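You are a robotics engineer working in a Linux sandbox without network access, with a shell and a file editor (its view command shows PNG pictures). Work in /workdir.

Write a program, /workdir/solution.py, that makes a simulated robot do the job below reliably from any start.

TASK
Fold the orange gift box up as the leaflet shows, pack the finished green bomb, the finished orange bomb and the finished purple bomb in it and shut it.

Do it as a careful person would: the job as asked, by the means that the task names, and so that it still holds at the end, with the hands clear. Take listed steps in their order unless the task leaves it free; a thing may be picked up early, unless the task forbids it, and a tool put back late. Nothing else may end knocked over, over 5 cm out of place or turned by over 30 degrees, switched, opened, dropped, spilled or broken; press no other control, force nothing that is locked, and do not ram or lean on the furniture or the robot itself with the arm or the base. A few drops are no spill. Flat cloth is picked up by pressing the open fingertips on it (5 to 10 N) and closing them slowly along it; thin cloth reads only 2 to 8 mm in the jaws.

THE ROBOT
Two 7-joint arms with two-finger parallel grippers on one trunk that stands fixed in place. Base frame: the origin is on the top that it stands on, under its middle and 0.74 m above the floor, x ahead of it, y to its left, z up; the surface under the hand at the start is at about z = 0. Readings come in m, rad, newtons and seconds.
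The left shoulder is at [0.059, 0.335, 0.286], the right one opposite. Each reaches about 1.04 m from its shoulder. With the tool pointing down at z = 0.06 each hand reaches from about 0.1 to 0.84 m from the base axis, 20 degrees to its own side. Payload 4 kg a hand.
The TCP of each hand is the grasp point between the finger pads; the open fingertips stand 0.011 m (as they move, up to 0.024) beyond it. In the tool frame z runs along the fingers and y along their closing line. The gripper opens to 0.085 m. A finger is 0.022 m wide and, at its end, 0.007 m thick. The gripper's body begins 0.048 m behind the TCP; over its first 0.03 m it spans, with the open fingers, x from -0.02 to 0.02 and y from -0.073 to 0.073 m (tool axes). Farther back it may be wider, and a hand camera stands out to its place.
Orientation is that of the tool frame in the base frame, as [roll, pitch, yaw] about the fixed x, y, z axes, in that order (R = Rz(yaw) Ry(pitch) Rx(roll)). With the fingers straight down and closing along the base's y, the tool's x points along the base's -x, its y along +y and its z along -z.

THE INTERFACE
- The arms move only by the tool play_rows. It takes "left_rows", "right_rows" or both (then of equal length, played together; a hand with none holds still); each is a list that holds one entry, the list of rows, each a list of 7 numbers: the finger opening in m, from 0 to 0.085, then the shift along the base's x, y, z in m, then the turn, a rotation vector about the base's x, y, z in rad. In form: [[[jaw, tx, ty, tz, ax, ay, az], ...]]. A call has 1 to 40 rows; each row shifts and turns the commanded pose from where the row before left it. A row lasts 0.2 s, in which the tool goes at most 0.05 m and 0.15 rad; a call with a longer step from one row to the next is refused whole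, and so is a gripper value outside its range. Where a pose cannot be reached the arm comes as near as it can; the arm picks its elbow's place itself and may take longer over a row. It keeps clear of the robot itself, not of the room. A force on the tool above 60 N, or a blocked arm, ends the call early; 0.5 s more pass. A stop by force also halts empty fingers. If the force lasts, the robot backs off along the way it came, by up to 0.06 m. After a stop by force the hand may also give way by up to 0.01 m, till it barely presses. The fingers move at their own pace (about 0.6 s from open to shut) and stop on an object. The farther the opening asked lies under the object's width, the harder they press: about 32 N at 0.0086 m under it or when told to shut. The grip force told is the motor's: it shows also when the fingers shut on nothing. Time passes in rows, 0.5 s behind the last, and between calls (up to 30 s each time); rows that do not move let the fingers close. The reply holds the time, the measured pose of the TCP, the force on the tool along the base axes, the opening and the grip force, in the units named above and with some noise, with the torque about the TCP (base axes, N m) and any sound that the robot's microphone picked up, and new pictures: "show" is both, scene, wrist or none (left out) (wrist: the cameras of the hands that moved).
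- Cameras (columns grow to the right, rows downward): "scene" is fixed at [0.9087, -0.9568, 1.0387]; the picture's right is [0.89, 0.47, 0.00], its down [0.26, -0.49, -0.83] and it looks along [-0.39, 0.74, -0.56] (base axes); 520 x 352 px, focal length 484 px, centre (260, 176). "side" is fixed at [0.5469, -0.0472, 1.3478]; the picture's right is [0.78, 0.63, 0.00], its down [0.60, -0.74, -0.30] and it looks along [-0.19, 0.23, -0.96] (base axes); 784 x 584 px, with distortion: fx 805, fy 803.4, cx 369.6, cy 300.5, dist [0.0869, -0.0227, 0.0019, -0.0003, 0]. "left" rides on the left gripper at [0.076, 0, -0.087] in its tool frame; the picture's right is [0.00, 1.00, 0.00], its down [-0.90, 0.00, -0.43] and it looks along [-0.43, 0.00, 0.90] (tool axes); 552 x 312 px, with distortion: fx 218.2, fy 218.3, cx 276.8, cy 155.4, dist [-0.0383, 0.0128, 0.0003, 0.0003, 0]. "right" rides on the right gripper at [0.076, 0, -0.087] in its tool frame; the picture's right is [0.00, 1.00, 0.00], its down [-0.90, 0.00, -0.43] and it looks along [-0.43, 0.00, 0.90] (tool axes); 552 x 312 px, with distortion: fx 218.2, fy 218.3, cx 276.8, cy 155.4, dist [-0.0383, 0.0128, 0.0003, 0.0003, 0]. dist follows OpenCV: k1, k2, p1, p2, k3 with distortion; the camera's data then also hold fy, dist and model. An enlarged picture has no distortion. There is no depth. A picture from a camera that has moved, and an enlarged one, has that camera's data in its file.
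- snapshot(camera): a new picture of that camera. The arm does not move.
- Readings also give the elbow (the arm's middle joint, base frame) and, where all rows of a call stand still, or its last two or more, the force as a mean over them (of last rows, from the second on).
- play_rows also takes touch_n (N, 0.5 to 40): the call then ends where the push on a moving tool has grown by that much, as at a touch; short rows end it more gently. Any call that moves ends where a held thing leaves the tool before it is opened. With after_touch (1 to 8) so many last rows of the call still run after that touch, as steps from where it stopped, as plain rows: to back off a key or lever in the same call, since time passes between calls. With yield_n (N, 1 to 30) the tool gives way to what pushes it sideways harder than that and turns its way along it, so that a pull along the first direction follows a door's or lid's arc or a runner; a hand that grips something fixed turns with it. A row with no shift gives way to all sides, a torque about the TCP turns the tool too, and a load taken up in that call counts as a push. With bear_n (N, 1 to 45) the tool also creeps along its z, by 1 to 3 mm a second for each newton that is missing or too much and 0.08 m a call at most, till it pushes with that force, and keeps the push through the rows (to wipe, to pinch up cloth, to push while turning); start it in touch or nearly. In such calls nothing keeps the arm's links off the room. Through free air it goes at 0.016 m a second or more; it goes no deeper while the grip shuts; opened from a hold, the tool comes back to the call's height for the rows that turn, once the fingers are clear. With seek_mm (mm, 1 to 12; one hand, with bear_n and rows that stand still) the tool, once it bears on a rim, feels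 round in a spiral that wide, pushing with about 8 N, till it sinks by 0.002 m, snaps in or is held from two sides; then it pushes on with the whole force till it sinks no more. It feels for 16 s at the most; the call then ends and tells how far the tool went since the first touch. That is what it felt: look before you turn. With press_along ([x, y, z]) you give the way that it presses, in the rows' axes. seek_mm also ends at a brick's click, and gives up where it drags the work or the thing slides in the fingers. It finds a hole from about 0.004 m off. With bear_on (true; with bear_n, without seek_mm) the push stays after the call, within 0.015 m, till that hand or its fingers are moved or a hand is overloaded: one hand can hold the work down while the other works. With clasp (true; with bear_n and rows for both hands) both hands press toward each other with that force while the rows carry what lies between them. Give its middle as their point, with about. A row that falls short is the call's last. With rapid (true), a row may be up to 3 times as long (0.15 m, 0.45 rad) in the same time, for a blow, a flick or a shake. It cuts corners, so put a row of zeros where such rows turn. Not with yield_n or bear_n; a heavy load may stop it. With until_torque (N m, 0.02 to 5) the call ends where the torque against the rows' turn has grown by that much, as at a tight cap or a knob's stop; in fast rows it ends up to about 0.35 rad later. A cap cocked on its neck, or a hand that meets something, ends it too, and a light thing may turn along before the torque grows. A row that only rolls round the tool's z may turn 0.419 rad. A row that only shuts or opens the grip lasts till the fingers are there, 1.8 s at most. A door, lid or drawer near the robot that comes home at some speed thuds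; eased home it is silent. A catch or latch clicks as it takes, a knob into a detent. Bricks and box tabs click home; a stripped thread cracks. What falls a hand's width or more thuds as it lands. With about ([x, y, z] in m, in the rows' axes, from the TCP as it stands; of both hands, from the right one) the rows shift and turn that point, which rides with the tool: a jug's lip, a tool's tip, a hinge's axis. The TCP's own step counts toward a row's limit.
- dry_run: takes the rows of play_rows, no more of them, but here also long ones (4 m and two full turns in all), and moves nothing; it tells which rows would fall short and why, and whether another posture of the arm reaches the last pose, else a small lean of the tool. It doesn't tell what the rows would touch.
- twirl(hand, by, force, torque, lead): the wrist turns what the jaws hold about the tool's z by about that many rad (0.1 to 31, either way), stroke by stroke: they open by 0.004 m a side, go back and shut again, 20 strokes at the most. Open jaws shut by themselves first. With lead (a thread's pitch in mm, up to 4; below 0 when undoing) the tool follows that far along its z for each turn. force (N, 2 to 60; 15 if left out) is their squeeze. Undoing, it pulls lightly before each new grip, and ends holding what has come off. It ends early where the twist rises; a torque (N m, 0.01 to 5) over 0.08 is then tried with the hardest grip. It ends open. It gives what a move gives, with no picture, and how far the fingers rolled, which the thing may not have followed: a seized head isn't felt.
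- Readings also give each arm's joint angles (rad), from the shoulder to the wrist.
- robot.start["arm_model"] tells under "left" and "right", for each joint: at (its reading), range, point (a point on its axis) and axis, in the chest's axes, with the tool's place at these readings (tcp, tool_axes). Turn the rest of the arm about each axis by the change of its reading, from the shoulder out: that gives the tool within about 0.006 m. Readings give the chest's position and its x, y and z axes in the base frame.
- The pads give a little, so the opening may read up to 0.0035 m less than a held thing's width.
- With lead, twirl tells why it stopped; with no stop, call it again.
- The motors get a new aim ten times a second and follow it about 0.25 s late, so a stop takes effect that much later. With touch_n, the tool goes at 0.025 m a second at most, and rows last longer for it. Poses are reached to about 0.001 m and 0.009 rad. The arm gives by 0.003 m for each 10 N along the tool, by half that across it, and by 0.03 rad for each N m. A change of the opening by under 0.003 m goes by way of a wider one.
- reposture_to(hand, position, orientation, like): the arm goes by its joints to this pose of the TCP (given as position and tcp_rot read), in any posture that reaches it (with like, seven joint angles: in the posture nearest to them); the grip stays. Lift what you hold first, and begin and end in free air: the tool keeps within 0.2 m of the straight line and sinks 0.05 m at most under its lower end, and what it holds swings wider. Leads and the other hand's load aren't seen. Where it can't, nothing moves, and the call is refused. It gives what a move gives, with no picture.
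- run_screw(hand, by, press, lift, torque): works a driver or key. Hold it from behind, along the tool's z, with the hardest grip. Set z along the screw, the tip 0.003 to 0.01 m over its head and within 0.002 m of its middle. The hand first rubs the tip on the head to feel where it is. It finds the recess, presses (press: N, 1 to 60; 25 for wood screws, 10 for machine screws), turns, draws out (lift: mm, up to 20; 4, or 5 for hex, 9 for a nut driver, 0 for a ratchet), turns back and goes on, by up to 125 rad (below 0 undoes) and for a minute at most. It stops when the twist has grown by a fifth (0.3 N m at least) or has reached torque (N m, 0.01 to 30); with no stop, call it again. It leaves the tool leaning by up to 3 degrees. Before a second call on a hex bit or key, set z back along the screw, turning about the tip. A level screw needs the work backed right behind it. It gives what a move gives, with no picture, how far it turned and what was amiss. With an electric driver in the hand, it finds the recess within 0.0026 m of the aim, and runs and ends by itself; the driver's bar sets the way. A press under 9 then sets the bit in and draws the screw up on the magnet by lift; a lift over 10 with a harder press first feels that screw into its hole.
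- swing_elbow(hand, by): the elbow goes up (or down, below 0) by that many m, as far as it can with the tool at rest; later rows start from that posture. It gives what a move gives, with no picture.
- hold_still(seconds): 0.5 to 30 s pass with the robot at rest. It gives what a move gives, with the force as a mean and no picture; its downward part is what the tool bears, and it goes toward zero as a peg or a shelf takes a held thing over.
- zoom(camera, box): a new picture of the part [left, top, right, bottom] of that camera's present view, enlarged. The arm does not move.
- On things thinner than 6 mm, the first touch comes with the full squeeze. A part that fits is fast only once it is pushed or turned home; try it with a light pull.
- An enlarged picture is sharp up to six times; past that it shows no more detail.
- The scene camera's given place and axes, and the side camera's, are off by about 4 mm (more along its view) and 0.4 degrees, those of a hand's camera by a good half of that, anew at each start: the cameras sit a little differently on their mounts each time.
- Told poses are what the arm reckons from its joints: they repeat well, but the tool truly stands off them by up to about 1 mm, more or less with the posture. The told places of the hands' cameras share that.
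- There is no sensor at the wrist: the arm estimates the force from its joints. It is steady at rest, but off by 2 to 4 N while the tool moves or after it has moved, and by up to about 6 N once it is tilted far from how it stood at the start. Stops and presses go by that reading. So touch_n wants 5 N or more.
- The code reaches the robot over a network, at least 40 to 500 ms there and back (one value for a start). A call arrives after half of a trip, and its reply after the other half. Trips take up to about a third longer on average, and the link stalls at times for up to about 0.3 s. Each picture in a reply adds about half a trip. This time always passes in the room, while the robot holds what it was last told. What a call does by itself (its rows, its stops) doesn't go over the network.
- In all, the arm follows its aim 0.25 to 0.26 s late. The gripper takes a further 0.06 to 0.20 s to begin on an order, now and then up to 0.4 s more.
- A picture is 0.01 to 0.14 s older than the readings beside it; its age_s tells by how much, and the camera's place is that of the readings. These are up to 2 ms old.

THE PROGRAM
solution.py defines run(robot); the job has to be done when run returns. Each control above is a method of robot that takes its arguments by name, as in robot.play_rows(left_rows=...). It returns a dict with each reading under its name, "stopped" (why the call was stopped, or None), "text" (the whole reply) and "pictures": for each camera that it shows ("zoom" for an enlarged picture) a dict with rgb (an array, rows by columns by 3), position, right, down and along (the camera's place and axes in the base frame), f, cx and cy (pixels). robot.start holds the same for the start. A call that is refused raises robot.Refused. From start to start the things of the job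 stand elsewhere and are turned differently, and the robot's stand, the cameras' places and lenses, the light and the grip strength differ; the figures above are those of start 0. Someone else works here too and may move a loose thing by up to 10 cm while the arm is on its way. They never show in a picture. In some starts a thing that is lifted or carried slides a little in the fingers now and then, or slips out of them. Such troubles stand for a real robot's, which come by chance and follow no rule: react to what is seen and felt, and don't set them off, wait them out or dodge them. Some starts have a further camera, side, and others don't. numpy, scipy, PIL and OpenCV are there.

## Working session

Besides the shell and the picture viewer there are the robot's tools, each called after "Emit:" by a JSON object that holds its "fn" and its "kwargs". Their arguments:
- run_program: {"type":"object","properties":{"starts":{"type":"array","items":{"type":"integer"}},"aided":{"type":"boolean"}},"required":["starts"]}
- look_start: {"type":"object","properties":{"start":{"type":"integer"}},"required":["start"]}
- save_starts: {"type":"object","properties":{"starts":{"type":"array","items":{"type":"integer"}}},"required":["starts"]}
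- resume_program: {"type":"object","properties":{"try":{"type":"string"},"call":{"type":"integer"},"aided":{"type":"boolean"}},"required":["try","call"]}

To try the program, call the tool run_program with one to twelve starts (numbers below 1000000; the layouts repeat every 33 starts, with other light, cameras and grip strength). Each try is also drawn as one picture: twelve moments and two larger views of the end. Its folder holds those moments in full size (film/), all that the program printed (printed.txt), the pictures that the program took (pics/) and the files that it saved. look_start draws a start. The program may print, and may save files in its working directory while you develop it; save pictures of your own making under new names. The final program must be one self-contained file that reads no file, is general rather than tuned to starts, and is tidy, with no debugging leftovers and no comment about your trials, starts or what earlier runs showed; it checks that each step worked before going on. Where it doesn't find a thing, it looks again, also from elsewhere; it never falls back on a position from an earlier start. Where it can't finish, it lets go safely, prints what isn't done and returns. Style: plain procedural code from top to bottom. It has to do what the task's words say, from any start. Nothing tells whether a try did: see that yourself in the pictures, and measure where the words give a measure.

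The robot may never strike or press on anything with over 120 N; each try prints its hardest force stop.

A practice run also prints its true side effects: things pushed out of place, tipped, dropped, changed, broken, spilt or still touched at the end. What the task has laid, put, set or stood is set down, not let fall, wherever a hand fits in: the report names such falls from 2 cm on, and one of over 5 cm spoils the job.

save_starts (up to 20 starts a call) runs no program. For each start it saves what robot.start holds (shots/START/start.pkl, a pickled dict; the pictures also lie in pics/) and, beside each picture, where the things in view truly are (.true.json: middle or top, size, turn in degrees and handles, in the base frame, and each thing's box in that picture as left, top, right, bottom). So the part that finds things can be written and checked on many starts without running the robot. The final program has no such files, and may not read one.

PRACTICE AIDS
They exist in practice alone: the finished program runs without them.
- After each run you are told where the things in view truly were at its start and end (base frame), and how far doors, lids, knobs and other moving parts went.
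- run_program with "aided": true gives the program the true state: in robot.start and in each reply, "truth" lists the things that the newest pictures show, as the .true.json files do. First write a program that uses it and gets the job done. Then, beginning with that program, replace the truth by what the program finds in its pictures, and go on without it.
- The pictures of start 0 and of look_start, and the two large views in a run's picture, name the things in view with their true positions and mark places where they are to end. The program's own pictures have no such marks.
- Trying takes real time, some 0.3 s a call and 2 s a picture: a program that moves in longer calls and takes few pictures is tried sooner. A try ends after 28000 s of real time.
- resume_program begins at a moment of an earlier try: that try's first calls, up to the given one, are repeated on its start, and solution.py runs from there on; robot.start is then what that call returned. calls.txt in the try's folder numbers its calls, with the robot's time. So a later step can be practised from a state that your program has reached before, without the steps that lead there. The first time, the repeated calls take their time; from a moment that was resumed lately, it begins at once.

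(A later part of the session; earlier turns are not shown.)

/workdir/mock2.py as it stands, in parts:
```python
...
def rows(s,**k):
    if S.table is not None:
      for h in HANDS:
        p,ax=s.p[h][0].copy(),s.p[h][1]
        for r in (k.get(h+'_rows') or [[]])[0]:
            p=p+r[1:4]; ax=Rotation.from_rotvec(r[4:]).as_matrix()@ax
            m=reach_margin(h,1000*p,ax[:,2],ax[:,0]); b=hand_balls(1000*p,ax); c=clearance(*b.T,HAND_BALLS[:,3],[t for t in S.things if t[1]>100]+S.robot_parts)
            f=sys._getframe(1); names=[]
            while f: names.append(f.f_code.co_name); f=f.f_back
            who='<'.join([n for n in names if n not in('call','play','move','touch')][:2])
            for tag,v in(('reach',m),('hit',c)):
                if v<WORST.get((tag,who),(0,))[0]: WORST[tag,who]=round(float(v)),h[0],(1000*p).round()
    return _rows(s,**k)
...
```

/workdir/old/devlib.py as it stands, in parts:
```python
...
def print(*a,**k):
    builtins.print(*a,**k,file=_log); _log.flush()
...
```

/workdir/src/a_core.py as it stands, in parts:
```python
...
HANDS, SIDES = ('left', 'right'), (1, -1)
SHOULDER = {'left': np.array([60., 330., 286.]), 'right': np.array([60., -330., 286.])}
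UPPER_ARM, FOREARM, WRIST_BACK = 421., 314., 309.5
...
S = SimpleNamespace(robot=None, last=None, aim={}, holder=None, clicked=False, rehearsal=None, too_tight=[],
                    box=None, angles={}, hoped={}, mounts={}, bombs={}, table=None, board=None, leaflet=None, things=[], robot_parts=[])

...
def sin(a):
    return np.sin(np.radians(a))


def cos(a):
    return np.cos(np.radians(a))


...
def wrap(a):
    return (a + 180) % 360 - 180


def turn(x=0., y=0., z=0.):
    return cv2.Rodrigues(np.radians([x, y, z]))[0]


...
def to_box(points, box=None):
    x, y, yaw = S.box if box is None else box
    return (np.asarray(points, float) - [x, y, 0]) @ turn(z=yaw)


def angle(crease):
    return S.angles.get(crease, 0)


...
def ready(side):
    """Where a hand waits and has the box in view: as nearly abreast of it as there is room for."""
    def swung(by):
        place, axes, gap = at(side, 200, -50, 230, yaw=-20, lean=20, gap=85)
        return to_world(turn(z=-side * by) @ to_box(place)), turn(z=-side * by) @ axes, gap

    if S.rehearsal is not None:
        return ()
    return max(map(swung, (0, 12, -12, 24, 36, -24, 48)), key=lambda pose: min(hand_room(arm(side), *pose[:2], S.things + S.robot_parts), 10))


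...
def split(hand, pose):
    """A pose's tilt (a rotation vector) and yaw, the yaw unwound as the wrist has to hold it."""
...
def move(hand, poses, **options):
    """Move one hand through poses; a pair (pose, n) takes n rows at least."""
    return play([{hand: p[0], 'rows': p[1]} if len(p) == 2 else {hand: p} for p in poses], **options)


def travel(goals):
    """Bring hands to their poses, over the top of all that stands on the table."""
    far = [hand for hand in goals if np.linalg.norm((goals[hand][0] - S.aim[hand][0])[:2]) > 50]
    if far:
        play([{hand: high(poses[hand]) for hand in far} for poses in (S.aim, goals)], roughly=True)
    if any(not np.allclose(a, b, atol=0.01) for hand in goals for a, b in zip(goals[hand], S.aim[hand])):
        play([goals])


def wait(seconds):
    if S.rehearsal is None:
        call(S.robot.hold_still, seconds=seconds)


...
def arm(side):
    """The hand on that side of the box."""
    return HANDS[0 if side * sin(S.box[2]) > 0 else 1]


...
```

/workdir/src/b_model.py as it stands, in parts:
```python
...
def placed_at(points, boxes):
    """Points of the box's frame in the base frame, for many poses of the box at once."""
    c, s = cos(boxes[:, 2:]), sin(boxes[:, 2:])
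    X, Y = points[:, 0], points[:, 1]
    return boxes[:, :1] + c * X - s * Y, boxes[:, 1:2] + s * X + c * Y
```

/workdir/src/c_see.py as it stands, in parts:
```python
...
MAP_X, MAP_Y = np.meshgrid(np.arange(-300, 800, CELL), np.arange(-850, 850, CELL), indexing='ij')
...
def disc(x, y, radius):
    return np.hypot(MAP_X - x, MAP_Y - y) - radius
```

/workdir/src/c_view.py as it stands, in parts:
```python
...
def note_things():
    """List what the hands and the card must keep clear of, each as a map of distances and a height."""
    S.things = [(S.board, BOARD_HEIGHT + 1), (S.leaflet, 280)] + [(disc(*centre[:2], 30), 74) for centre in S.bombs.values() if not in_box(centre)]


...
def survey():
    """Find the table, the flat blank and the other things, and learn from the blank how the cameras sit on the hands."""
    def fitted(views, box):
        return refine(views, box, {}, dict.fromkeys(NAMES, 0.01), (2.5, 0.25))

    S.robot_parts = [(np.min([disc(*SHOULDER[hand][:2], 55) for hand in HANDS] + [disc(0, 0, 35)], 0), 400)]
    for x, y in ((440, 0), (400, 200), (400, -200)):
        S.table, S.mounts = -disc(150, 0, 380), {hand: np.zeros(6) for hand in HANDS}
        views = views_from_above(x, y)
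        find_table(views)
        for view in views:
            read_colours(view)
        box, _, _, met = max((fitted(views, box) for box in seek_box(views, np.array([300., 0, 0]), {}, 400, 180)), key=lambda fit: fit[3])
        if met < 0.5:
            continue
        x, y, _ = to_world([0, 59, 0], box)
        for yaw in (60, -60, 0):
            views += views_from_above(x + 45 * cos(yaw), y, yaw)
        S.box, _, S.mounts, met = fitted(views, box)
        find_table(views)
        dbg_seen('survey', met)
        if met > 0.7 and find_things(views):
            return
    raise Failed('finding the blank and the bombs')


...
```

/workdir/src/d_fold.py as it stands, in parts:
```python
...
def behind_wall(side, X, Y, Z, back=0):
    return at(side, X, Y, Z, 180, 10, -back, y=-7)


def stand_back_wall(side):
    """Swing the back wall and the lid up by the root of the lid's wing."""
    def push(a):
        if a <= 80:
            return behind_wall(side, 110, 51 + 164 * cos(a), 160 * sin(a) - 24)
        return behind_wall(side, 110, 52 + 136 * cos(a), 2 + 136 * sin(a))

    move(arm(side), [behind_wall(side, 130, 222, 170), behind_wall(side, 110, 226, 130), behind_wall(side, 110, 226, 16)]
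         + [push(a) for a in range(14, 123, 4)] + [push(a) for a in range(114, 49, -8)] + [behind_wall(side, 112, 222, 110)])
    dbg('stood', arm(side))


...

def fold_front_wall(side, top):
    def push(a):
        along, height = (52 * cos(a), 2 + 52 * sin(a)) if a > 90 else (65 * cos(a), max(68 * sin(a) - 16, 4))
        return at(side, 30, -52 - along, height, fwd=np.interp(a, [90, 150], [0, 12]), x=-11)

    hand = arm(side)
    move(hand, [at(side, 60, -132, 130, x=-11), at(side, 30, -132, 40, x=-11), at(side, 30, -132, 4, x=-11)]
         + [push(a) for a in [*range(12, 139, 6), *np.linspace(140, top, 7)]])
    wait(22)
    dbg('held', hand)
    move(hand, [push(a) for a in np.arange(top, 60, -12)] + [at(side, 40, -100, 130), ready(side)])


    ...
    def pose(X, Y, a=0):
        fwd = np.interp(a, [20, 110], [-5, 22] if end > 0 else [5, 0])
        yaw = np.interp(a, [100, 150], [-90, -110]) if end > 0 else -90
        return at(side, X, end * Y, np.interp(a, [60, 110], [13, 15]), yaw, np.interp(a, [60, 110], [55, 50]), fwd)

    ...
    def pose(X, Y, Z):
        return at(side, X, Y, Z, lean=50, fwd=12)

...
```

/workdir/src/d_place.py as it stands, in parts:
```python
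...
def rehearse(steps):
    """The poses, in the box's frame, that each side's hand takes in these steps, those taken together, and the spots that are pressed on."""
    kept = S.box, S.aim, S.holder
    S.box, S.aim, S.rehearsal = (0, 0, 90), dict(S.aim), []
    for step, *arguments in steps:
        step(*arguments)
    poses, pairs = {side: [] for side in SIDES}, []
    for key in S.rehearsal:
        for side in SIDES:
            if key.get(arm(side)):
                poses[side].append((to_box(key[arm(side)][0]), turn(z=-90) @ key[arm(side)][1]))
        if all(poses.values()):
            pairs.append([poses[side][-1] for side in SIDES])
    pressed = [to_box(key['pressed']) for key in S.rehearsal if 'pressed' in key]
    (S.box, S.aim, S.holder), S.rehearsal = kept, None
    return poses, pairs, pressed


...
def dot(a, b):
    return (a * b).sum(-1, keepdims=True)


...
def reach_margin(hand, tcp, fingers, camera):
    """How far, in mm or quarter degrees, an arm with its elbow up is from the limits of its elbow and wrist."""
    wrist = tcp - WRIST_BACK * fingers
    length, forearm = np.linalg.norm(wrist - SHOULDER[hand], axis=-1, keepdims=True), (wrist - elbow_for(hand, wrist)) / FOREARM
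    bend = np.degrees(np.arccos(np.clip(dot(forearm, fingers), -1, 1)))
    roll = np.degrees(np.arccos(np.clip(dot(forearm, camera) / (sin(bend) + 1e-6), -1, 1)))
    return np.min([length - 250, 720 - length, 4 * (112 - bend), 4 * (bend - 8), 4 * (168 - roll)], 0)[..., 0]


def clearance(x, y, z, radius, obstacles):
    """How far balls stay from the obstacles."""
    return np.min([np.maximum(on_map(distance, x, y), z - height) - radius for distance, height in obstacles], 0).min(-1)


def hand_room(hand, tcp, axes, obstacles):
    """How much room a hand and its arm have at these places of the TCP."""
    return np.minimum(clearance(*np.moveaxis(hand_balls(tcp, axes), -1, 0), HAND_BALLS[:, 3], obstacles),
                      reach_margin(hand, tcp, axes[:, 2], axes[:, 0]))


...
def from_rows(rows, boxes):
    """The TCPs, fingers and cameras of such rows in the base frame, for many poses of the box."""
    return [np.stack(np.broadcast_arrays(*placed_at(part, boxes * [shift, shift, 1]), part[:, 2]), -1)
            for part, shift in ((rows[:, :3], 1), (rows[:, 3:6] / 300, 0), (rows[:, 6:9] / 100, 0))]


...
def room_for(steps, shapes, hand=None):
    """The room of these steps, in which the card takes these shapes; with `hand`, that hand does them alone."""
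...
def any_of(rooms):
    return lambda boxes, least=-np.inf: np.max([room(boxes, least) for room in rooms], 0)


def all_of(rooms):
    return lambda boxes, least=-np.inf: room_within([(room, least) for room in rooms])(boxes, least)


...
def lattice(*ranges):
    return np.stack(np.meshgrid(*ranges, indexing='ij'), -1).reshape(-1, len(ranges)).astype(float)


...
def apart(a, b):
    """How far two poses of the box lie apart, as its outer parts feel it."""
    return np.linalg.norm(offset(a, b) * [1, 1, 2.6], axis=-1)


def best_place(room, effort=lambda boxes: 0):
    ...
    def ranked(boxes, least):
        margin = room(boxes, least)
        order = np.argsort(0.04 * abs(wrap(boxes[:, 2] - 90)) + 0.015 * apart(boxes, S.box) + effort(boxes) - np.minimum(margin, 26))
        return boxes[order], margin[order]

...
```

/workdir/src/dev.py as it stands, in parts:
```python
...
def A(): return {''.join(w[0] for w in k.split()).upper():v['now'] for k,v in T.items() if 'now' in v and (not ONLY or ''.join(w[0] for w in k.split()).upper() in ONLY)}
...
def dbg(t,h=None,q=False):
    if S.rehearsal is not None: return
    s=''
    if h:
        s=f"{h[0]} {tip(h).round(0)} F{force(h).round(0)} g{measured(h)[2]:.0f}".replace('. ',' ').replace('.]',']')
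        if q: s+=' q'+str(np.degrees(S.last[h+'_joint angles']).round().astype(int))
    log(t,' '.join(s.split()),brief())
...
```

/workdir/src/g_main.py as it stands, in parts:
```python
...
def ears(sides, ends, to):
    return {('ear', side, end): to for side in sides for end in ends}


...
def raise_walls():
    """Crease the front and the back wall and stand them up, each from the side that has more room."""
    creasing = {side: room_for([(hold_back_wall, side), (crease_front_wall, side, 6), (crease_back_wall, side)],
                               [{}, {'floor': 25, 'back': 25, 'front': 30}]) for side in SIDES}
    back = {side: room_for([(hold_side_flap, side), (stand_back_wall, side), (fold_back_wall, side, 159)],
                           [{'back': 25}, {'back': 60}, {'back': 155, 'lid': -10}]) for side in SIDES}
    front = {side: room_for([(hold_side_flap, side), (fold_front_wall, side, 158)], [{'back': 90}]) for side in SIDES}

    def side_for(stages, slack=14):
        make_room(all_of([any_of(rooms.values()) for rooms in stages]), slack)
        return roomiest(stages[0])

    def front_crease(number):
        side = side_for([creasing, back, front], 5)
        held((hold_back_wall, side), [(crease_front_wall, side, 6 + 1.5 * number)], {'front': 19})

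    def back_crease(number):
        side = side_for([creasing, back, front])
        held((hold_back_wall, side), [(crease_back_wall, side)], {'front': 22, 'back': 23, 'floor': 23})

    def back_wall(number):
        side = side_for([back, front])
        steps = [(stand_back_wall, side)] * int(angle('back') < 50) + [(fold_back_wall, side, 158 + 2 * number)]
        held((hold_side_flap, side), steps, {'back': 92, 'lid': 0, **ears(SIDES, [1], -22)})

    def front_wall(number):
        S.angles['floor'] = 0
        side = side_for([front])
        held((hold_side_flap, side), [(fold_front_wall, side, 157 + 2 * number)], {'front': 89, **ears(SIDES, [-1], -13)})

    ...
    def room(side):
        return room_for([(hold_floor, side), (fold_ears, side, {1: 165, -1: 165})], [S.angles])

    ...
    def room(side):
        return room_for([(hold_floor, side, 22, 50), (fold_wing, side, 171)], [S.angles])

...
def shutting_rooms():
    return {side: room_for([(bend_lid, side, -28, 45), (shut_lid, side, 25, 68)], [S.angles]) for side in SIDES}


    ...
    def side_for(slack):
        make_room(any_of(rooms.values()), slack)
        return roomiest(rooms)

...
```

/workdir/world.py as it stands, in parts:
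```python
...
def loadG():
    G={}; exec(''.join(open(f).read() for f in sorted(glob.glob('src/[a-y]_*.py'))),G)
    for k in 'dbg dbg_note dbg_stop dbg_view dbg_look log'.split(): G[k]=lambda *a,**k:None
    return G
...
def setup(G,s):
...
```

View /workdir/v/a.png

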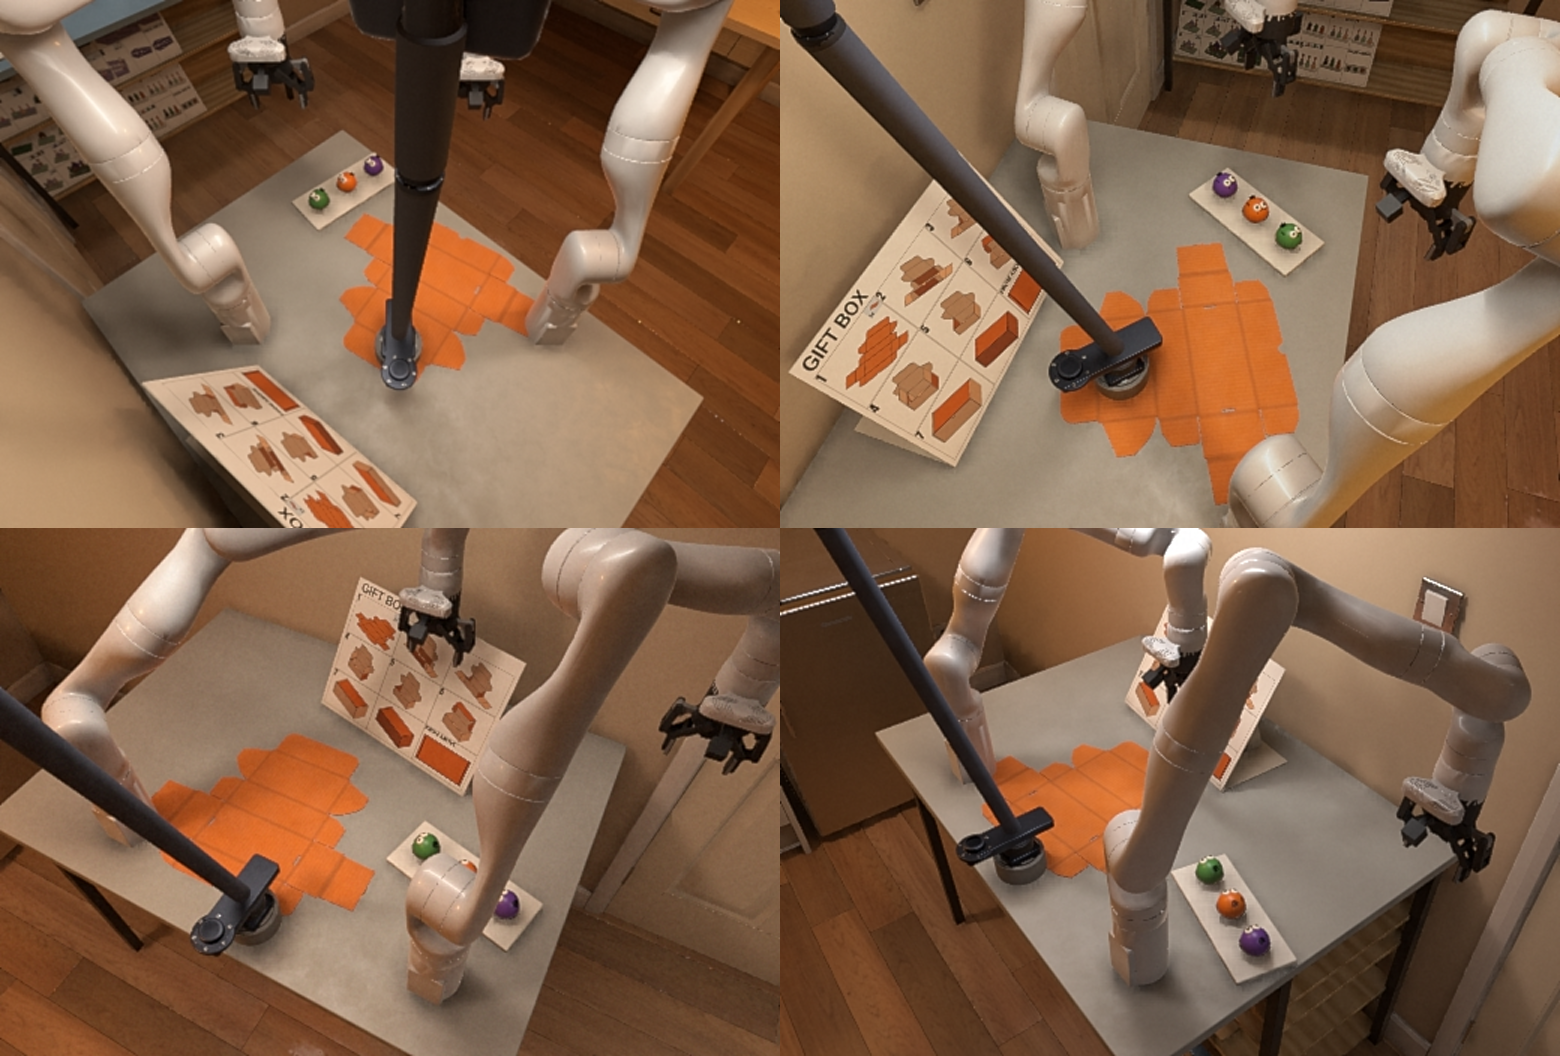

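```bash
cd /workdir && python3 - <<'EOF'
p='src/d_place.py'; s=open(p).read()
s=s.replace('''    """How far, in mm or quarter degrees, an arm with its elbow up is from the limits of its elbow and wrist."""
    wrist = tcp - WRIST_BACK * fingers
''','''    """How far, in mm or quarter degrees, an arm with its elbow up is from the trunk and from the limits of its elbow and wrist."""
    wrist = tcp - WRIST_BACK * fingers
    shoulder, out = SHOULDER[hand][:2], (wrist - SHOULDER[hand])[..., :2]
    from_trunk = np.linalg.norm(shoulder + out * np.clip(-dot(shoulder, out) / (dot(out, out) + 1), 0, 1), axis=-1, keepdims=True)
''')
s=s.replace("return np.min([length - 250, 720 - length,","return np.min([from_trunk - 70, length - 250, 720 - length,")
s=s.replace("order = np.argsort(0.04 * abs(wrap(boxes[:, 2] - 90)) + 0.015 * apart(boxes, S.box) + effort(boxes) - np.minimum(margin, 26))",
            "order = np.argsort(0.07 * abs(wrap(boxes[:, 2] - 90)) + 0.015 * apart(boxes, S.box) + effort(boxes) - np.minimum(margin, 24))")
open(p,'w').write(s)

p='src/c_see.py'; s=open(p).read()
s+='''

# The trunk, its foot and the arms' bases, each with what lies behind it, as a map of distances and a height.
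ROBOT_PARTS = [(np.hypot(np.maximum(MAP_X - x, 0), abs(MAP_Y) - y) - radius, height)
               for x, y, radius, height in ((0, 0, 28, 1000), (40, 0, 35, 70), (60, 330, 55, 400))]
'''
open(p,'w').write(s)

import glob
for p in glob.glob('src/*.py'):
    s=open(p).read()
    s=s.replace("    S.robot_parts = [(np.min([disc(*SHOULDER[hand][:2], 55) for hand in HANDS] + [disc(0, 0, 35)], 0), 400)]\n","")
    s=s.replace(", things=[], robot_parts=[])",", things=[])").replace("S.robot_parts","ROBOT_PARTS")
    open(p,'w').write(s)

p='src/a_core.py'; s=open(p).read()
s=s.replace('''    return max(map(swung, (0, 12, -12, 24, 36, -24, 48)), key=lambda pose: min(hand_room(arm(side), *pose[:2], S.things + ROBOT_PARTS), 10))
''','''    return max(map(swung, (0, 12, -12, 24, 36, -24, 48, 60, -40, -56)),
               key=lambda pose: min(hand_room(arm(side), *pose[:2], S.things + ROBOT_PARTS), pose[0][0] - 150, 10))
''')
open(p,'w').write(s)

p='src/d_fold.py'; s=open(p).read()
a=s.index("def stand_back_wall("); b=s.index("def fold_front_wall(")
s=s[:a]+'''def stand_back_wall(side, wing):
    """Swing the back wall and the lid up by the root of the lid's wing on the side `wing`."""
    def push(a):
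        if a <= 80:
            return behind_wall(wing, 110, 51 + 164 * cos(a), 160 * sin(a) - 24)
        return behind_wall(wing, 110, 52 + 136 * cos(a), 2 + 136 * sin(a))

    move(arm(side), [behind_wall(wing, 115, 222, 190), behind_wall(wing, 110, 226, 130), behind_wall(wing, 110, 226, 16)]
         + [push(a) for a in range(14, 123, 4)] + [push(a) for a in range(114, 49, -8)] + [behind_wall(wing, 112, 222, 110)])
    dbg('stood', arm(side))


def fold_back_wall(side, wing, top):
    """Fold the back wall far over, so that it springs back to upright."""
    def push(a):
        return behind_wall(wing, 50, 52 + 52 * cos(a), 2 + 52 * sin(a), np.interp(a, [110, 150], [20, 10]))

    hand = arm(side)
    under = [behind_wall(wing, 60, 215, 30), behind_wall(wing, 50, 150, 35, 5), behind_wall(wing, 50, 100, 45, 15)]
    move(hand, [behind_wall(wing, 112, 222, 110), behind_wall(wing, 112, 222, 30), under[0]]
         + [(pose, 5) for pose in under[1:] + [push(90)]] + [push(a) for a in [*range(95, 131, 5), *np.linspace(132, top, 10)]])
    wait(22)
    dbg('held', hand)
    move(hand, [push(a) for a in np.arange(top - 3, 89, -6)] + under[:0:-1] + [behind_wall(wing, 60, 170, 130), behind_wall(wing, 60, 170, 260)])
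    travel({hand: ready(side)})


'''+s[b:]
open(p,'w').write(s)

p='src/a_core.py'; s=open(p).read()
s=s.replace('''    far = [hand for hand in goals if''','''    if S.rehearsal is not None:
        return
    far = [hand for hand in goals if''')
open(p,'w').write(s)

p='src/g_main.py'; s=open(p).read()
s=s.replace('''    back = {side: room_for([(hold_side_flap, side), (stand_back_wall, side), (fold_back_wall, side, 159)],
                           [{'back': 25}, {'back': 60}, {'back': 155, 'lid': -10}]) for side in SIDES}''','''    back = {(side, wing): room_for([(hold_side_flap, side), (stand_back_wall, side, wing), (fold_back_wall, side, wing, 159)],
                                   [{'back': 25}, {'back': 60}, {'back': 155, 'lid': -10}]) for side in SIDES for wing in (side, -side)}''')
s=s.replace('''        side = side_for([back, front])
        steps = [(stand_back_wall, side)] * int(angle('back') < 50) + [(fold_back_wall, side, 158 + 2 * number)]''','''        side, wing = side_for([back, front])
        steps = [(stand_back_wall, side, wing)] * int(angle('back') < 50) + [(fold_back_wall, side, wing, 158 + 2 * number)]
        dbg('back wall %d %d' % (side, wing))''')
open(p,'w').write(s)
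EOF
sed -i 's/S.robot_parts/ROBOT_PARTS/; s/or l.startswith(.grip.)/or l.startswith(("grip","back wall"))/' mock2.py
./mk.sh watch.py; (python3 mock2.py 14 25 18 > o1.txt 2>&1 & python3 mock2.py 28 29 30 > o2.txt 2>&1; wait); cat o1.txt o2.txt | sed -E 's/packi-[a-z]+//g; s/array//' | cut -c1-200
```

```text
==== layout 14 The box is folded, packed and shut.
  room -43, -3 at [305 -52 155] ppppppppp creas-fron
  room -17, -3 at [305 -52 155] p creas-back
  room -10, -8 at [315 -54 155]  (back wall -1 -1) stand-wall
  room -10, 28 at [240 0 109] pp stand-wall turni-ears
  room -232, 26 at [230 180 78] cc turni-ears
  room -28, 30 at [255 354 65] c creas-side rolli-side
  room -21, 24 at [220 112 105] c creas-side rolli-side
  room -15, 28 at [220 108 112] c turni-wing
  room -144, 28 at [225 166 81] c turni-wing
  room -2, 27 at [200 160 92] c creas-the
  room -68, 18 at [205 6 155] c (grip green left 0 85)  (grip orange left 0 85)  (grip purple left 0 65)  bendi-lid shutt-the
  cpu 63 clock 1265 
  ! reach hold_down<hold_side_flap (-10, 'l', ([140.,  36.,  28.])) 
  ! reach fold_back_wall<held (-46, 'r', ([ 299., -188.,   63.])) 
  ! reach let_go<held (-7, 'l', ([151.,  31.,   9.])) 
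  ! reach travel<carry (-29, 'r', ([289., 305., 300.])) 
  ! hit bend_lid<bend (-6, 'l', ([139., 184., 255.])) 
  ! reach shut_lid<shut (-47, 'l', ([245.,  11., 100.]))
==== layout 25 The box is folded, packed and shut.
  room -48, -9 at [ 175 -168 5] pppppppppppppp creas-fron
  room -13, -9 at [ 175 -168 5]  creas-back
  room -13, 2 at [ 185 -68 -168]  (back wall 1 1) stand-wall
  room -2, 27 at [ 220 -146 78]  stand-wall
  room -101, 25 at [ 245 -106 105] cc turni-ears
  room -185, 31 at [205 234 78] c turni-ears
  room -34, 25 at [220 114 105] c creas-side rolli-side
  room -129, 25 at [240 342 52] cc creas-side rolli-side
  room 9, 26 at [190 320 85] c turni-wing
  room -40, 30 at [215 126 112] c turni-wing creas-the
  room -76, 18 at [205 6 155] c (grip green left 0 65)  (grip orange left 0 65)  (grip purple left 0 65)  bendi-lid shutt-the
  cpu 63 clock 1319 
  ! hit travel<push_blank (-13, 'r', ([  75., -223.,  352.])) 
  ! hit travel<make_room (-23, 'r', ([ 131., -371.,  240.])) 
  ! hit hold_down<hold_back_wall (-55, 'r', ([ 149., -261.,  197.])) 
  ! reach hold_down<hold_back_wall (-60, 'r', ([ 156., -214.,  179.])) 
  ! reach let_go<held (-60, 'r', ([ 158., -206.,  176.])) 
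  ! hit let_go<held (-100, 'r', ([  83., -306.,  207.])) 
  ! hit hold_down<hold_side_flap (-100, 'r', ([  83., -306.,  207.])) 
  ! reach hold_down<hold_side_flap (-37, 'r', ([  72., -291.,  199.])) 
  ! hit travel<park (-23, 'r', ([ 131., -371.,  300.])) 
  ! reach travel<views_from_above (-12, 'r', ([287., 286., 300.])) 
  ! reach travel<carry (-5, 'r', ([262., 287., 300.])) 
  ! hit bend_lid<bend (-6, 'l', ([139., 184., 255.])) 
  ! reach shut_lid<shut (-47, 'l', ([245.,  11., 100.]))
==== layout 18 The box is folded, packed and shut.
  room -110, 26 at [435 366 85] ppppppp creas-fron creas-back (back wall -1 -1) stand-wall stand-wall
  room -113, 25 at [295 378 85] c turni-ears
  room -72, 32 at [235 278 88] c turni-ears
  room 6, 20 at [225 340 92] c creas-side rolli-side
  room -31, 24 at [295 286 81] cc creas-side rolli-side turni-wing
  room -33, 28 at [305 302 91] c turni-wing
  room 2, 25 at [300 188 92] c creas-the (grip green left 10 32)  (grip orange left 20 52)  (grip purple left 20 82) 
  room -34, 25 at [470 352 68] c bendi-lid shutt-the
  cpu 45 clock 1125 
  ! reach carry<carry_into (-1, 'r', ([277., 312., 223.])) 
  ! reach travel<views_from_above (-31, 'r', ([277., 312., 300.])) 
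  ! reach travel<carry (-31, 'r', ([277., 312., 300.])) 
  ! reach travel<make_room (-3, 'l', ([593., 522., 300.]))
==== layout 28 The box is folded, packed and shut.
  room -57, 9 at [370 -78 42] pppppppp creas-fron
  room -1, 9 at [370 -78 42]  creas-back
  room -1, 12 at [375 -66 42]  (back wall -1 -1) stand-wall stand-wall
  room -32, 25 at [ 250 -174 58] c turni-ears
  room -96, 29 at [ 230 -126 105] c turni-ears
  room -31, 28 at [290 -66 108] c creas-side rolli-side
  room -35, 26 at [ 260 -120 82] c creas-side rolli-side
  room -24, 30 at [ 265 -120 75] c turni-wing
  room -69, 26 at [290 -72 95] c turni-wing creas-the
  room -67, 18 at [205 6 155] c (grip green left 20 15)  (grip orange left 0 95)  (grip purple left 0 65)  bendi-lid shutt-the
  cpu 34 clock 1113 
  ! reach travel<push_blank (-12, 'l', ([ 202., -311.,  300.])) 
  ! hit stand_back_wall<held (-1, 'r', ([121.,  12.,  40.])) 
  ! hit bend_lid<bend (-6, 'l', ([139., 184., 255.])) 
  ! reach shut_lid<shut (-47, 'l', ([245.,  11., 100.]))
==== layout 29 The box is folded, packed and shut.
  room -42, -2 at [ 340 -120 42] pppp creas-fron
  room -14, -2 at [ 340 -118 41]  creas-back
  room -14, 15 at [ 345 -94 -138] ppp (back wall -1 1) stand-wall
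  room -9, 24 at [ 220 -160 81] p stand-wall
  room -39, 29 at [ 230 -126 105] c turni-ears
  room -254, 29 at [225 -26 -22] cc turni-ears creas-side rolli-side
  room -76, 24 at [325 -20 95] c creas-side rolli-side turni-wing
  room -48, 26 at [335 -40 85] c turni-wing creas-the
  room -63, 18 at [205 6 155] c (grip green left 0 65)  (grip orange left 0 85)  (grip purple left 0 65)  bendi-lid shutt-the
  cpu 47 clock 1160 
  ! hit stand_back_wall<held (-2, 'r', ([118.,   1.,  38.])) 
  ! reach stand_back_wall<held (-48, 'r', ([209., -47., 150.])) 
  ! hit fold_back_wall<held (-1, 'r', ([100., -16.,  54.])) 
  ! reach fold_back_wall<held (-46, 'r', ([ 255., -139.,   63.])) 
  ! reach travel<fold_back_wall (-6, 'r', ([130., -62., 300.])) 
  ! reach travel<make_room (-7, 'l', ([134., 163., 300.])) 
  ! hit travel<make_room (-3, 'l', ([134., 163., 240.])) 
  ! hit let_go<held (-3, 'l', ([134., 163., 240.])) 
  ! reach travel<carry (-7, 'l', ([134., 163., 300.])) 
  ! hit travel<carry (-3, 'l', ([134., 163., 300.])) 
  ! hit bend_lid<bend (-6, 'l', ([139., 184., 255.])) 
  ! reach shut_lid<shut (-47, 'l', ([245.,  11., 100.]))
==== layout 30 The box is folded, packed and shut.
  room -87, -3 at [190 72 -12] ppppp creas-fron
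  room -4, -3 at [190 72 -12]  creas-back
  room -4, 1 at [185 68 -11]  (back wall 1 1) stand-wall
  room 1, 66 at [180 212 51] pp stand-wall
  room -76, 20 at [260 360 85] cc turni-ears
  room -39, 31 at [225 286 88] cc turni-ears
  room -2, 20 at [215 166 92] c creas-side rolli-side
  room -76, 35 at [265 340 65] c creas-side rolli-side turni-wing
  room -16, 27 at [260 352 89] c turni-wing
  room -36, 28 at [245 168 92] c creas-the (grip green right 10 32)  (grip orange right 20 32)  (grip purple right 20 2) 
  room -70, 17 at [ 505 -260 122] cc bendi-lid shutt-the
  cpu 86 clock 1193 
  ! reach travel<push_blank (-34, 'l', ([  94., -113.,  270.])) 
  ! reach travel<make_room (-34, 'l', ([  94., -113.,  300.])) 
  ! reach lift_edge<crease_front_wall (-19, 'l', ([102., -98., 211.])) 
  ! hit lift_edge<crease_front_wall (-2, 'l', ([129., -39.,  38.])) 
  ! reach crease_front_wall<held (-34, 'l', ([  94., -113.,  240.])) 
  ! reach crease_back_wall<held (-34, 'l', ([  94., -113.,  240.])) 
  ! hit crease_back_wall<held (0, 'l', ([128., -41.,  37.])) 
  ! reach hold_down<hold_side_flap (-68, 'l', ([ 70., -44., 210.])) 
  ! hit hold_down<hold_side_flap (-68, 'l', ([ 46.,  24., 181.])) 
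  ! hit stand_back_wall<held (0, 'r', ([359., -11., 236.])) 
  ! reach stand_back_wall<held (-4, 'r', ([359., 269., 214.])) 
  ! hit let_go<held (-68, 'l', ([ 46.,  24., 181.])) 
  ! reach let_go<held (-68, 'l', ([ 70., -44., 210.])) 
  ! reach travel<views_from_above (-23, 'l', ([ 450., -130.,  390.])) 
  ! reach travel<carry (-5, 'r', ([306., 270., 300.])) 
  ! reach bend_lid<bend (-35, 'l', ([380., -91., 154.])) 
  ! reach shut_lid<shut (-35, 'l', ([380., -91., 154.]))
```

```bash
cd /workdir && sed -i '/S.robot_parts=/d' world.py && cat > plan6.py <<'EOF'
from world import *; import time,sys,cv2
G=loadG(); globals().update({k:v for k,v in G.items() if not k.startswith('__')})
def limits(room): return [c.cell_contents for c in room.__closure__ if isinstance(c.cell_contents,list)][0]
def why(room,box,under=18):
    out=[]
    for f,*a in limits(room):
        m=f(box[None],*a)[0]
        if m<under:
            rows=np.array(a[0]); n=f.__name__
            if n=='table_room': out.append('table%.0f'%m); continue
            i=np.argmin([f(box[None],r[None],*a[1:])[0] for r in rows]); r=rows[i]
            s='%s%.0f@(%.0f %.0f %.0f)'%(n.split('_')[0],m,*r[:3])
            if n in('ball_room','card_room'):
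                x,y=placed_at(r[None],box[None]); s+='>'+'BLbbbTfA'[np.argmin([clearance(x,y,r[2],0,[o])[0] for o in S.things+ROBOT_PARTS])]
            if n=='arm_room':
                h=HANDS[0 if a[1]*sin(box[2])>0 else 1]; t,fi,c=[v[0,0] for v in from_rows(r[None],box[None])]; w=t-WRIST_BACK*fi; s+=' %s L%.0f'%(h[0],np.linalg.norm(w-SHOULDER[h]))
            out.append(s)
    return ' '.join(out)
def scene(n):
    setup(G,n); S.angles={}; S.board=S.things[1][0]; S.leaflet=S.things[2][0] if len(S.things)>2 else disc(0,0,-1000); note_things()
def wall_rooms():
    creasing = {side: room_for([(hold_back_wall, side), (crease_front_wall, side, 6), (crease_back_wall, side)],[{}, {'floor': 25, 'back': 25, 'front': 30}]) for side in SIDES}
    back = {(side, wing): room_for([(hold_side_flap, side), (stand_back_wall, side, wing), (fold_back_wall, side, wing, 159)],[{'back': 25}, {'back': 60}, {'back': 155, 'lid': -10}]) for side in SIDES for wing in (side, -side)}
    front = {side: room_for([(hold_side_flap, side), (fold_front_wall, side, 158)], [{'back': 90}]) for side in SIDES}
    return dict(crease=creasing,back=back,front=front)
def tops(rooms,least=-25,n=3,yaws=range(-175,180,7)):
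    L=lattice(range(110,520,12),range(-400,401,14),yaws); room=all_of([any_of(r.values()) for r in rooms.values()]); m=room(L,least); out=[]
    for i in np.argsort(-m):
        if m[i]<least or len(out)>=n: break
        if all(apart(L[i],L[j])>130 for j in out): out.append(i)
    for i in out:
        b=L[i]
        for _ in range(2): A=b+lattice(range(-9,10,3),range(-9,10,3),range(-4,5,2)); b=A[room(A).argmax()]
        print('  ',b,'m%.0f'%room(b[None])[0],' | '.join(f'{k}{s} {why(r[s],b)}' for k,r in rooms.items() for s in [max(r,key=lambda s:r[s](b[None])[0])]),flush=True)
if __name__=='__main__':
    for n in map(int,sys.argv[1:]):
        scene(n); R=wall_rooms(); print('layout',n,S.box.round())
        for k in R['back']:
            print(' back',k); tops({'back':{k:R['back'][k]}},n=2)
        print(' crease'); tops({'crease':R['crease']})
EOF
(python3 plan6.py 14 25 > o1.txt 2>&1 & python3 plan6.py 29 30 > o2.txt 2>&1; wait); cat o1.txt o2.txt | cut -c1-230
```

```text
layout 14 [ 204. -101.   58.]
 back (1, 1)
   [ 272. -109.  -96.] m23 back(1, 1) 
   [ 266.  306. -144.] m9 back(1, 1) table9 card9@(-104 103 25)>B ball10@(124 -55 194)>A
 back (1, -1)
   [ 242. -142. -101.] m28 back(1, -1) 
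   [ 281. -115.  -39.] m-5 back(1, -1) table-1 card14@(90 248 93)>b ball-5@(-124 275 93)>b arm-3@(-188 0 28) l L247 ball-5@(-211 -42 77)>f
 back (-1, -1)
   [ 182.  -58. -164.] m10 back(-1, -1) card10@(143 -76 75)>f arm12@(188 -0 28) r L262 ball15@(211 -42 77)>f
   [ 296.  331. -130.] m9 back(-1, -1) card9@(93 231 85)>b arm14@(188 -0 28) r L418 ball16@(-51 158 42)>B
 back (-1, 1)
   [266. 413. -93.] m11 back(-1, 1) card11@(80 -142 122)>A arm14@(188 -0 28) r L465
   [ 236.  239. -116.] m4 back(-1, 1) card4@(-12 -144 124)>A arm14@(181 -0 144) r L322 ball13@(302 -0 83)>f ball10@(68 222 74)>b
 crease
   [ 242. -126.   75.] m39 crease-1 
   [257. -61. 147.] m32 crease1 
   [ 245. -143.  -96.] m21 crease-1 
layout 25 [168. -54.  68.]
 back (1, 1)
   [ 257. -131.  -94.] m12 back(1, 1) table12 card15@(-151 86 17)>B arm14@(114 12 153) r L264 arm13@(-188 0 28) l L263
   [ 182. -149.  -11.] m3 back(1, 1) card3@(-140 103 26)>f ball5@(124 275 93)>b arm8@(-181 0 144) l L479 ball7@(-211 42 77)>f
 back (1, -1)
   [ 233. -143. -100.] m27 back(1, -1) 
   [314. -45. -23.] m-2 back(1, -1) table18 card-2@(-12 202 72)>b ball-2@(-68 222 74)>b arm5@(-188 0 28) l L255 ball-2@(-294 -25 255)>T
 back (-1, -1)
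   [ 176.  -67. -170.] m3 back(-1, -1) card4@(157 -61 66)>f ball3@(211 -42 77)>f arm5@(-119 229 214) l L715
   [ 260.  398. -119.] m1 back(-1, -1) card1@(98 169 56)>b arm13@(188 -0 28) r L452
 back (-1, 1)
   [233. -25. -77.] m-9 back(-1, 1) table18 card-9@(-143 184 63)>b arm-4@(188 -0 28) r L246 arm-9@(114 12 153) l L588
   [209.  -8.  -2.] m-9 back(-1, 1) card-9@(151 64 7)>B ball7@(211 42 77)>b arm-9@(54 44 69) l L333 ball-6@(124 259 92)>b arms-9@(188 -0 28)
 crease
   [ 227. -149.   77.] m27 crease-1 
   [ 209. -142.  168.] m26 crease1 
   [266. -84. 128.] m24 crease-1 
layout 29 [ 231. -112.   67.]
 back (1, 1)
   [ 272. -106.  -96.] m24 back(1, 1) 
   [ 344.  -97. -137.] m15 back(1, 1) table18 card18@(-215 -47 1)>B arm15@(114 12 153) r L265
 back (1, -1)
   [ 254. -123. -100.] m31 back(1, -1) 
   [299. -79. -30.] m-2 back(1, -1) table9 card17@(-90 248 93)>b ball-2@(-124 275 93)>b arm3@(-188 0 28) l L253 ball-2@(-211 -42 77)>f
 back (-1, -1)
   [ 182.  -58. -164.] m10 back(-1, -1) card10@(143 -76 75)>f arm12@(188 -0 28) r L262 ball15@(211 -42 77)>f
   [188. -63. -65.] m0 back(-1, -1) card10@(-143 -76 75)>f arm15@(188 -0 28) r L265 arm1@(-114 217 38) l L300 ball0@(-124 275 93)>b
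 back (-1, 1)
   [ 329.  -55. -175.] m2 back(-1, 1) card8@(-116 -117 1)>B arm3@(188 -0 28) r L253 ball5@(319 -0 308)>T arms2@(188 -0 28)
   [251. -39. -79.] m0 back(-1, 1) table1 card0@(-143 184 63)>b arm4@(188 -0 28) r L254 arm0@(114 12 153) l L606
 crease
   [ 248. -126.   75.] m40 crease-1 
   [284. -62. 135.] m36 crease-1 
   [ 320. -118.   40.] m29 crease-1 
layout 30 [141.  80. -81.]
 back (1, 1)
   [ 191.  143. -110.] m14 back(1, 1) card14@(157 -61 66)>f arm16@(-188 0 28) l L266
   [179.  62. -16.] m10 back(1, 1) card10@(-143 -76 75)>f arm17@(119 229 214) r L703 arm11@(-188 0 28) l L261
 back (1, -1)
   [ 509. -397.  -68.] m26 back(1, -1) 
   [ 443. -418. -117.] m2 back(1, -1) table7 card3@(116 -117 1)>B arm14@(-119 229 214) r L706 arm2@(-181 0 144) l L718 ball2@(-319 0 308)>L
 back (-1, -1)
   [254. 413. -76.] m15 back(-1, -1) card15@(36 -144 124)>A
   [ 185.  -33. -159.] m2 back(-1, -1) card4@(98 -61 66)>f arm2@(188 -0 28) r L252 ball11@(211 -42 77)>f ball12@(-61 222 38)>B
 back (-1, 1)
   [ 194.  177. -161.] m-5 back(-1, 1) card-4@(80 -142 122)>A arm-4@(181 -0 144) r L458 ball-4@(301 25 139)>T arm4@(114 92 156) l L343 ball-5@(168 103 458)>T arms16@(188 -0 28)
   [ 212.  208. -120.] m-3 back(-1, 1) card-2@(-36 -144 124)>A arm13@(188 -0 28) r L263 ball-3@(211 -42 77)>f
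 crease
   [269. 320.  44.] m43 crease-1 
   [314. 416.  92.] m49 crease1 
   [257.  59. 122.] m35 crease1 
```

```bash
cd /workdir && python3 - <<'EOF'
p='src/d_place.py'; s=open(p).read()
s=s.replace('''            if key.get(arm(side)):
                poses[side].append((to_box(key[arm(side)][0]), turn(z=-90) @ key[arm(side)][1]))
''','''            if key.get(arm(side)):
                place, axes = to_box(key[arm(side)][0]), turn(z=-90) @ key[arm(side)][1]
                for before, was in poses[side][-1:]:
                    swing = Rotation.from_matrix(axes @ was.T).as_rotvec(degrees=True)
                    if 50 < np.linalg.norm(place - before) and np.linalg.norm(swing) < 60:
                        poses[side].append(((place + before) / 2, turn(*swing / 2) @ was))
                poses[side].append((place, axes))
''')
open(p,'w').write(s)
p='src/g_main.py'; s=open(p).read()
s=s.replace("side_for([creasing, back, front], 5)","side_for([creasing, back], 5)").replace("side_for([creasing, back, front])","side_for([creasing, back])").replace("side_for([back, front])","side_for([back])").replace("side_for([front])","side_for([front], 8)")
open(p,'w').write(s)
EOF
cat > plan7.py <<'EOF'
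from plan6 import *
for n in map(int,sys.argv[1:]):
    scene(n); R=wall_rooms(); print('layout',n,S.box.round())
    tops({k:R[k] for k in('crease','back')},n=3)
    S.bombs={}; note_things()
    S.angles={'front':90,'back':90,**ears(SIDES,(1,-1),90),**{(k,s):90 for k in('outer','top','inner') for s in SIDES},('wing',1):100,('wing',-1):100,'lid':-25,'tuck':45}
    for s,r in shutting_rooms().items(): tops({'shut':{s:r}},n=4)
EOF
(python3 plan7.py 14 25 18 > o1.txt 2>&1 & python3 plan7.py 29 30 > o2.txt 2>&1; wait); cat o1.txt o2.txt | cut -c1-200
```

```text
layout 14 [ 204. -101.   58.]
   [ 260. -137. -102.] m20 crease-1  | back(1, -1) 
   [317. -67. 152.] m-1 crease1 table6 card15@(-116 -117 1)>B ball17@(40 -207 115)>b | back(-1, -1) table6 card15@(-116 -117 1)>B arm-0@(188 -0 28) l L250 ball9@(297 25 197)>T arm-1@(-54 26 58) r L339
   [ 182.  -31. -158.] m-1 crease1 card5@(140 -75 92)>T arm12@(40 -143 44) r L430 ball-1@(82 -126 73)>f arms-1@(40 -139 124) | back(-1, -1) card1@(98 -61 66)>f arm1@(188 -0 28) r L251 ball11@(211 -42 
   [206.  10. 156.] m19 shut1 
   [272. 328. 131.] m15 shut1 card15@(-107 -13 1)>B arm15@(-34 17 175) l L265 ball16@(-245 94 42)>B
   [ 296. -110.  -96.] m5 shut1 table6 arm7@(-34 10 119) r L335 ball5@(-245 94 42)>B
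   [380. 387. 124.] m1 shut1 table4 card1@(-107 38 1)>B arm13@(-49 132 225) l L263 ball5@(-245 94 42)>B
   [293.  -8. -91.] m9 shut-1 arm10@(220 -20 113) r L260 arm9@(34 -15 103) l L388
   [188.   8.  24.] m5 shut-1 card5@(-104 51 13)>b ball5@(198 94 42)>B arm8@(-200 -40 284) r L380
   [347. -68.  75.] m5 shut-1 table9 arm8@(85 83 54) l L258 ball5@(245 94 42)>B arm5@(34 17 175) r L420 ball10@(25 277 496)>b
   [ 227. -114.  -98.] m-5 shut-1 ball-3@(303 -100 165)>b arm-5@(34 -15 103) l L461
layout 25 [168. -54.  68.]
   [ 251. -134.  -98.] m18 crease-1 table18 | back(1, -1) table18
   [ 197.  -67. -166.] m-2 crease1 card-1@(-238 -46 1)>B ball-0@(82 -126 73)>f arms-2@(40 -139 124) | back(-1, -1) card-1@(-238 -46 1)>B arm5@(188 -0 28) r L255 arm1@(-119 229 214) l L719
   [314. -73. 152.] m-7 crease1 table-1 card-1@(-13 -119 1)>B ball-4@(-2 -140 88)>b | back(-1, -1) table-1 card-1@(-13 -119 1)>B arm6@(188 -0 28) l L256 ball0@(301 25 139)>T arm-7@(-54 26 58) r L334
   [206.  10. 156.] m19 shut1 
   [512. 207. 103.] m5 shut1 table15 card6@(-104 51 13)>B ball5@(-151 94 42)>B
   [293. -25. -91.] m5 shut1 card7@(-104 51 13)>B arm6@(-34 10 119) r L396 arm6@(-220 -20 113) l L256 ball5@(-245 94 42)>B
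   [239. 254. 112.] m4 shut1 card4@(-104 -51 13)>B arm5@(-34 17 175) l L257 arm10@(-179 83 54) r L260
   [290. -22. -91.] m6 shut-1 card7@(-95 51 1)>B arm17@(220 -20 113) r L267 arm6@(34 10 119) l L432
   [188. -26.  25.] m5 shut-1 card9@(-104 51 13)>b ball5@(198 94 42)>B arm7@(-200 -40 284) r L360
   [281. 118. -84.] m-3 shut-1 card-1@(-104 51 13)>B arm4@(220 -20 113) r L254 arm-3@(34 10 119) l L321 ball5@(-200 -120 382)>b
   [140. 157. -21.] m-5 shut-1 card9@(-98 88 148)>b arm-5@(179 83 54) r L721 ball5@(151 94 42)>B arm-1@(34 17 175) l L255 ball-4@(-41 -165 321)>b
layout 18 [138.  99. -89.]
   [431. 370.  91.] m36 crease1  | back(-1, -1) 
   [299. 311. -70.] m30 crease1  | back(-1, -1) 
   [350. 236. 105.] m25 crease1  | back(-1, -1) 
   [467. 416.  65.] m60 shut1 
   [248.  89. -84.] m-3 shut1 arm-3@(-34 -15 103) r L444 arm15@(-220 -20 113) l L265 ball-3@(-303 -100 165)>b
   [257. 286. 105.] m-4 shut1 arm-3@(-49 68 227) l L247 arm-4@(-179 83 54) r L246 ball-4@(-482 -20 276)>L
   [284. -40. -93.] m-7 shut1 card11@(104 -51 13)>B arm-7@(-34 10 119) r L381 ball-7@(-40 182 318)>L arm6@(-220 -20 113) l L256
   [ 401.  416. -124.] m37 shut-1 
   [368. 194.  93.] m8 shut-1 arm8@(49 132 225) r L575 ball10@(8 -142 314)>L
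   [ 395. -397.  108.] m5 shut-1 table7 card11@(104 51 13)>B ball5@(151 94 42)>B arm5@(49 132 225) r L255 ball15@(57 -142 319)>L
   [ 509.  410. -146.] m15 shut-1 arm15@(220 -20 113) r L488 arm16@(-200 -40 284) l L704 ball17@(40 182 318)>L
layout 29 [ 231. -112.   67.]
   [ 257. -134. -100.] m21 crease-1  | back(1, -1) 
   [356. -95.  40.] m-1 crease1 table18 card-1@(157 181 1)>B arm0@(10 100 35) r L250 | back(-1, -1) table-1 card8@(151 86 17)>B arm8@(-114 217 38) r L300 ball-1@(-124 275 93)>f
   [317. -67. 152.] m-1 crease1 table6 ball17@(40 -207 115)>b | back(-1, -1) table6 arm-0@(188 -0 28) l L250 ball9@(297 25 197)>T arm-1@(-54 26 58) r L339
   [206.  10. 156.] m19 shut1 
   [287.   8. -89.] m5 shut1 arm6@(-34 10 119) r L419 arm5@(-220 -20 113) l L255 ball5@(-245 94 42)>B
   [ 296. -111.  -96.] m5 shut1 table6 arm7@(-34 10 119) r L335 ball5@(-245 94 42)>B
   [362.  -6. 103.] m1 shut1 table18 card3@(104 -51 13)>B arm1@(-34 17 175) l L480 arm14@(-85 83 54) r L264
   [293.  -8. -91.] m9 shut-1 arm10@(220 -20 113) r L260 arm9@(34 -15 103) l L388
   [356. -54.  75.] m5 shut-1 table15 arm15@(85 83 54) l L265 ball5@(198 94 42)>B arm6@(34 17 175) r L435
   [212.   2.  24.] m5 shut-1 ball5@(198 94 42)>B arms11@(179 83 54)
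   [ 227. -114.  -98.] m-5 shut-1 ball-3@(303 -100 165)>b arm-5@(34 -15 103) l L461
layout 30 [141.  80. -81.]
   [ 491. -363.  -67.] m6 crease1 card6@(-140 -109 1)>B arm6@(18 100 121) l L714 | back(1, -1) card6@(-140 -109 1)>B ball7@(-152 229 257)>L
   [179.  25. -23.] m-1 crease-1 card-1@(-140 -75 92)>T arm8@(-40 -143 44) l L434 ball1@(-82 -126 73)>f arms-0@(-10 100 35) | back(1, 1) card-1@(-143 -76 75)>T ball13@(168 217 343)>L arm2@(-188 0 28) 
   [254. 381. -56.] m-6 crease1 card-1@(157 181 1)>L arm5@(40 -17 155) r L715 ball-6@(15 -179 251)>A arms12@(40 -34 148) | back(-1, -1) card-5@(-60 -144 124)>A ball-4@(319 -0 308)>L
   [ 449. -397.  -47.] m25 shut1 
   [230. -49. 149.] m5 shut1 arm8@(-34 -15 103) l L394 ball5@(-33 229 406)>b ball5@(-198 94 42)>B arms11@(-49 132 225)
   [ 530. -320.  -26.] m8 shut1 arm8@(200 -40 284) r L712 ball14@(-40 182 318)>L arm10@(-220 -20 113) l L457
   [242. 264. 110.] m2 shut1 card16@(86 93 159)>b arm2@(-34 17 175) l L252 arm3@(-179 83 54) r L253 ball2@(-359 -75 170)>L
   [ 488. -266.  119.] m18 shut-1 arm18@(220 -20 113) l L268
   [ 428. -418.  111.] m5 shut-1 table7 ball5@(151 94 42)>B
   [263. -60. -95.] m1 shut-1 arm2@(220 -20 113) r L252 ball1@(303 -100 165)>b arm1@(34 -15 103) l L421 ball9@(40 182 318)>L
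   [278. 115. -84.] m-7 shut-1 arm2@(220 -20 113) r L252 arm-7@(34 10 119) l L322 ball-7@(40 182 318)>L
```

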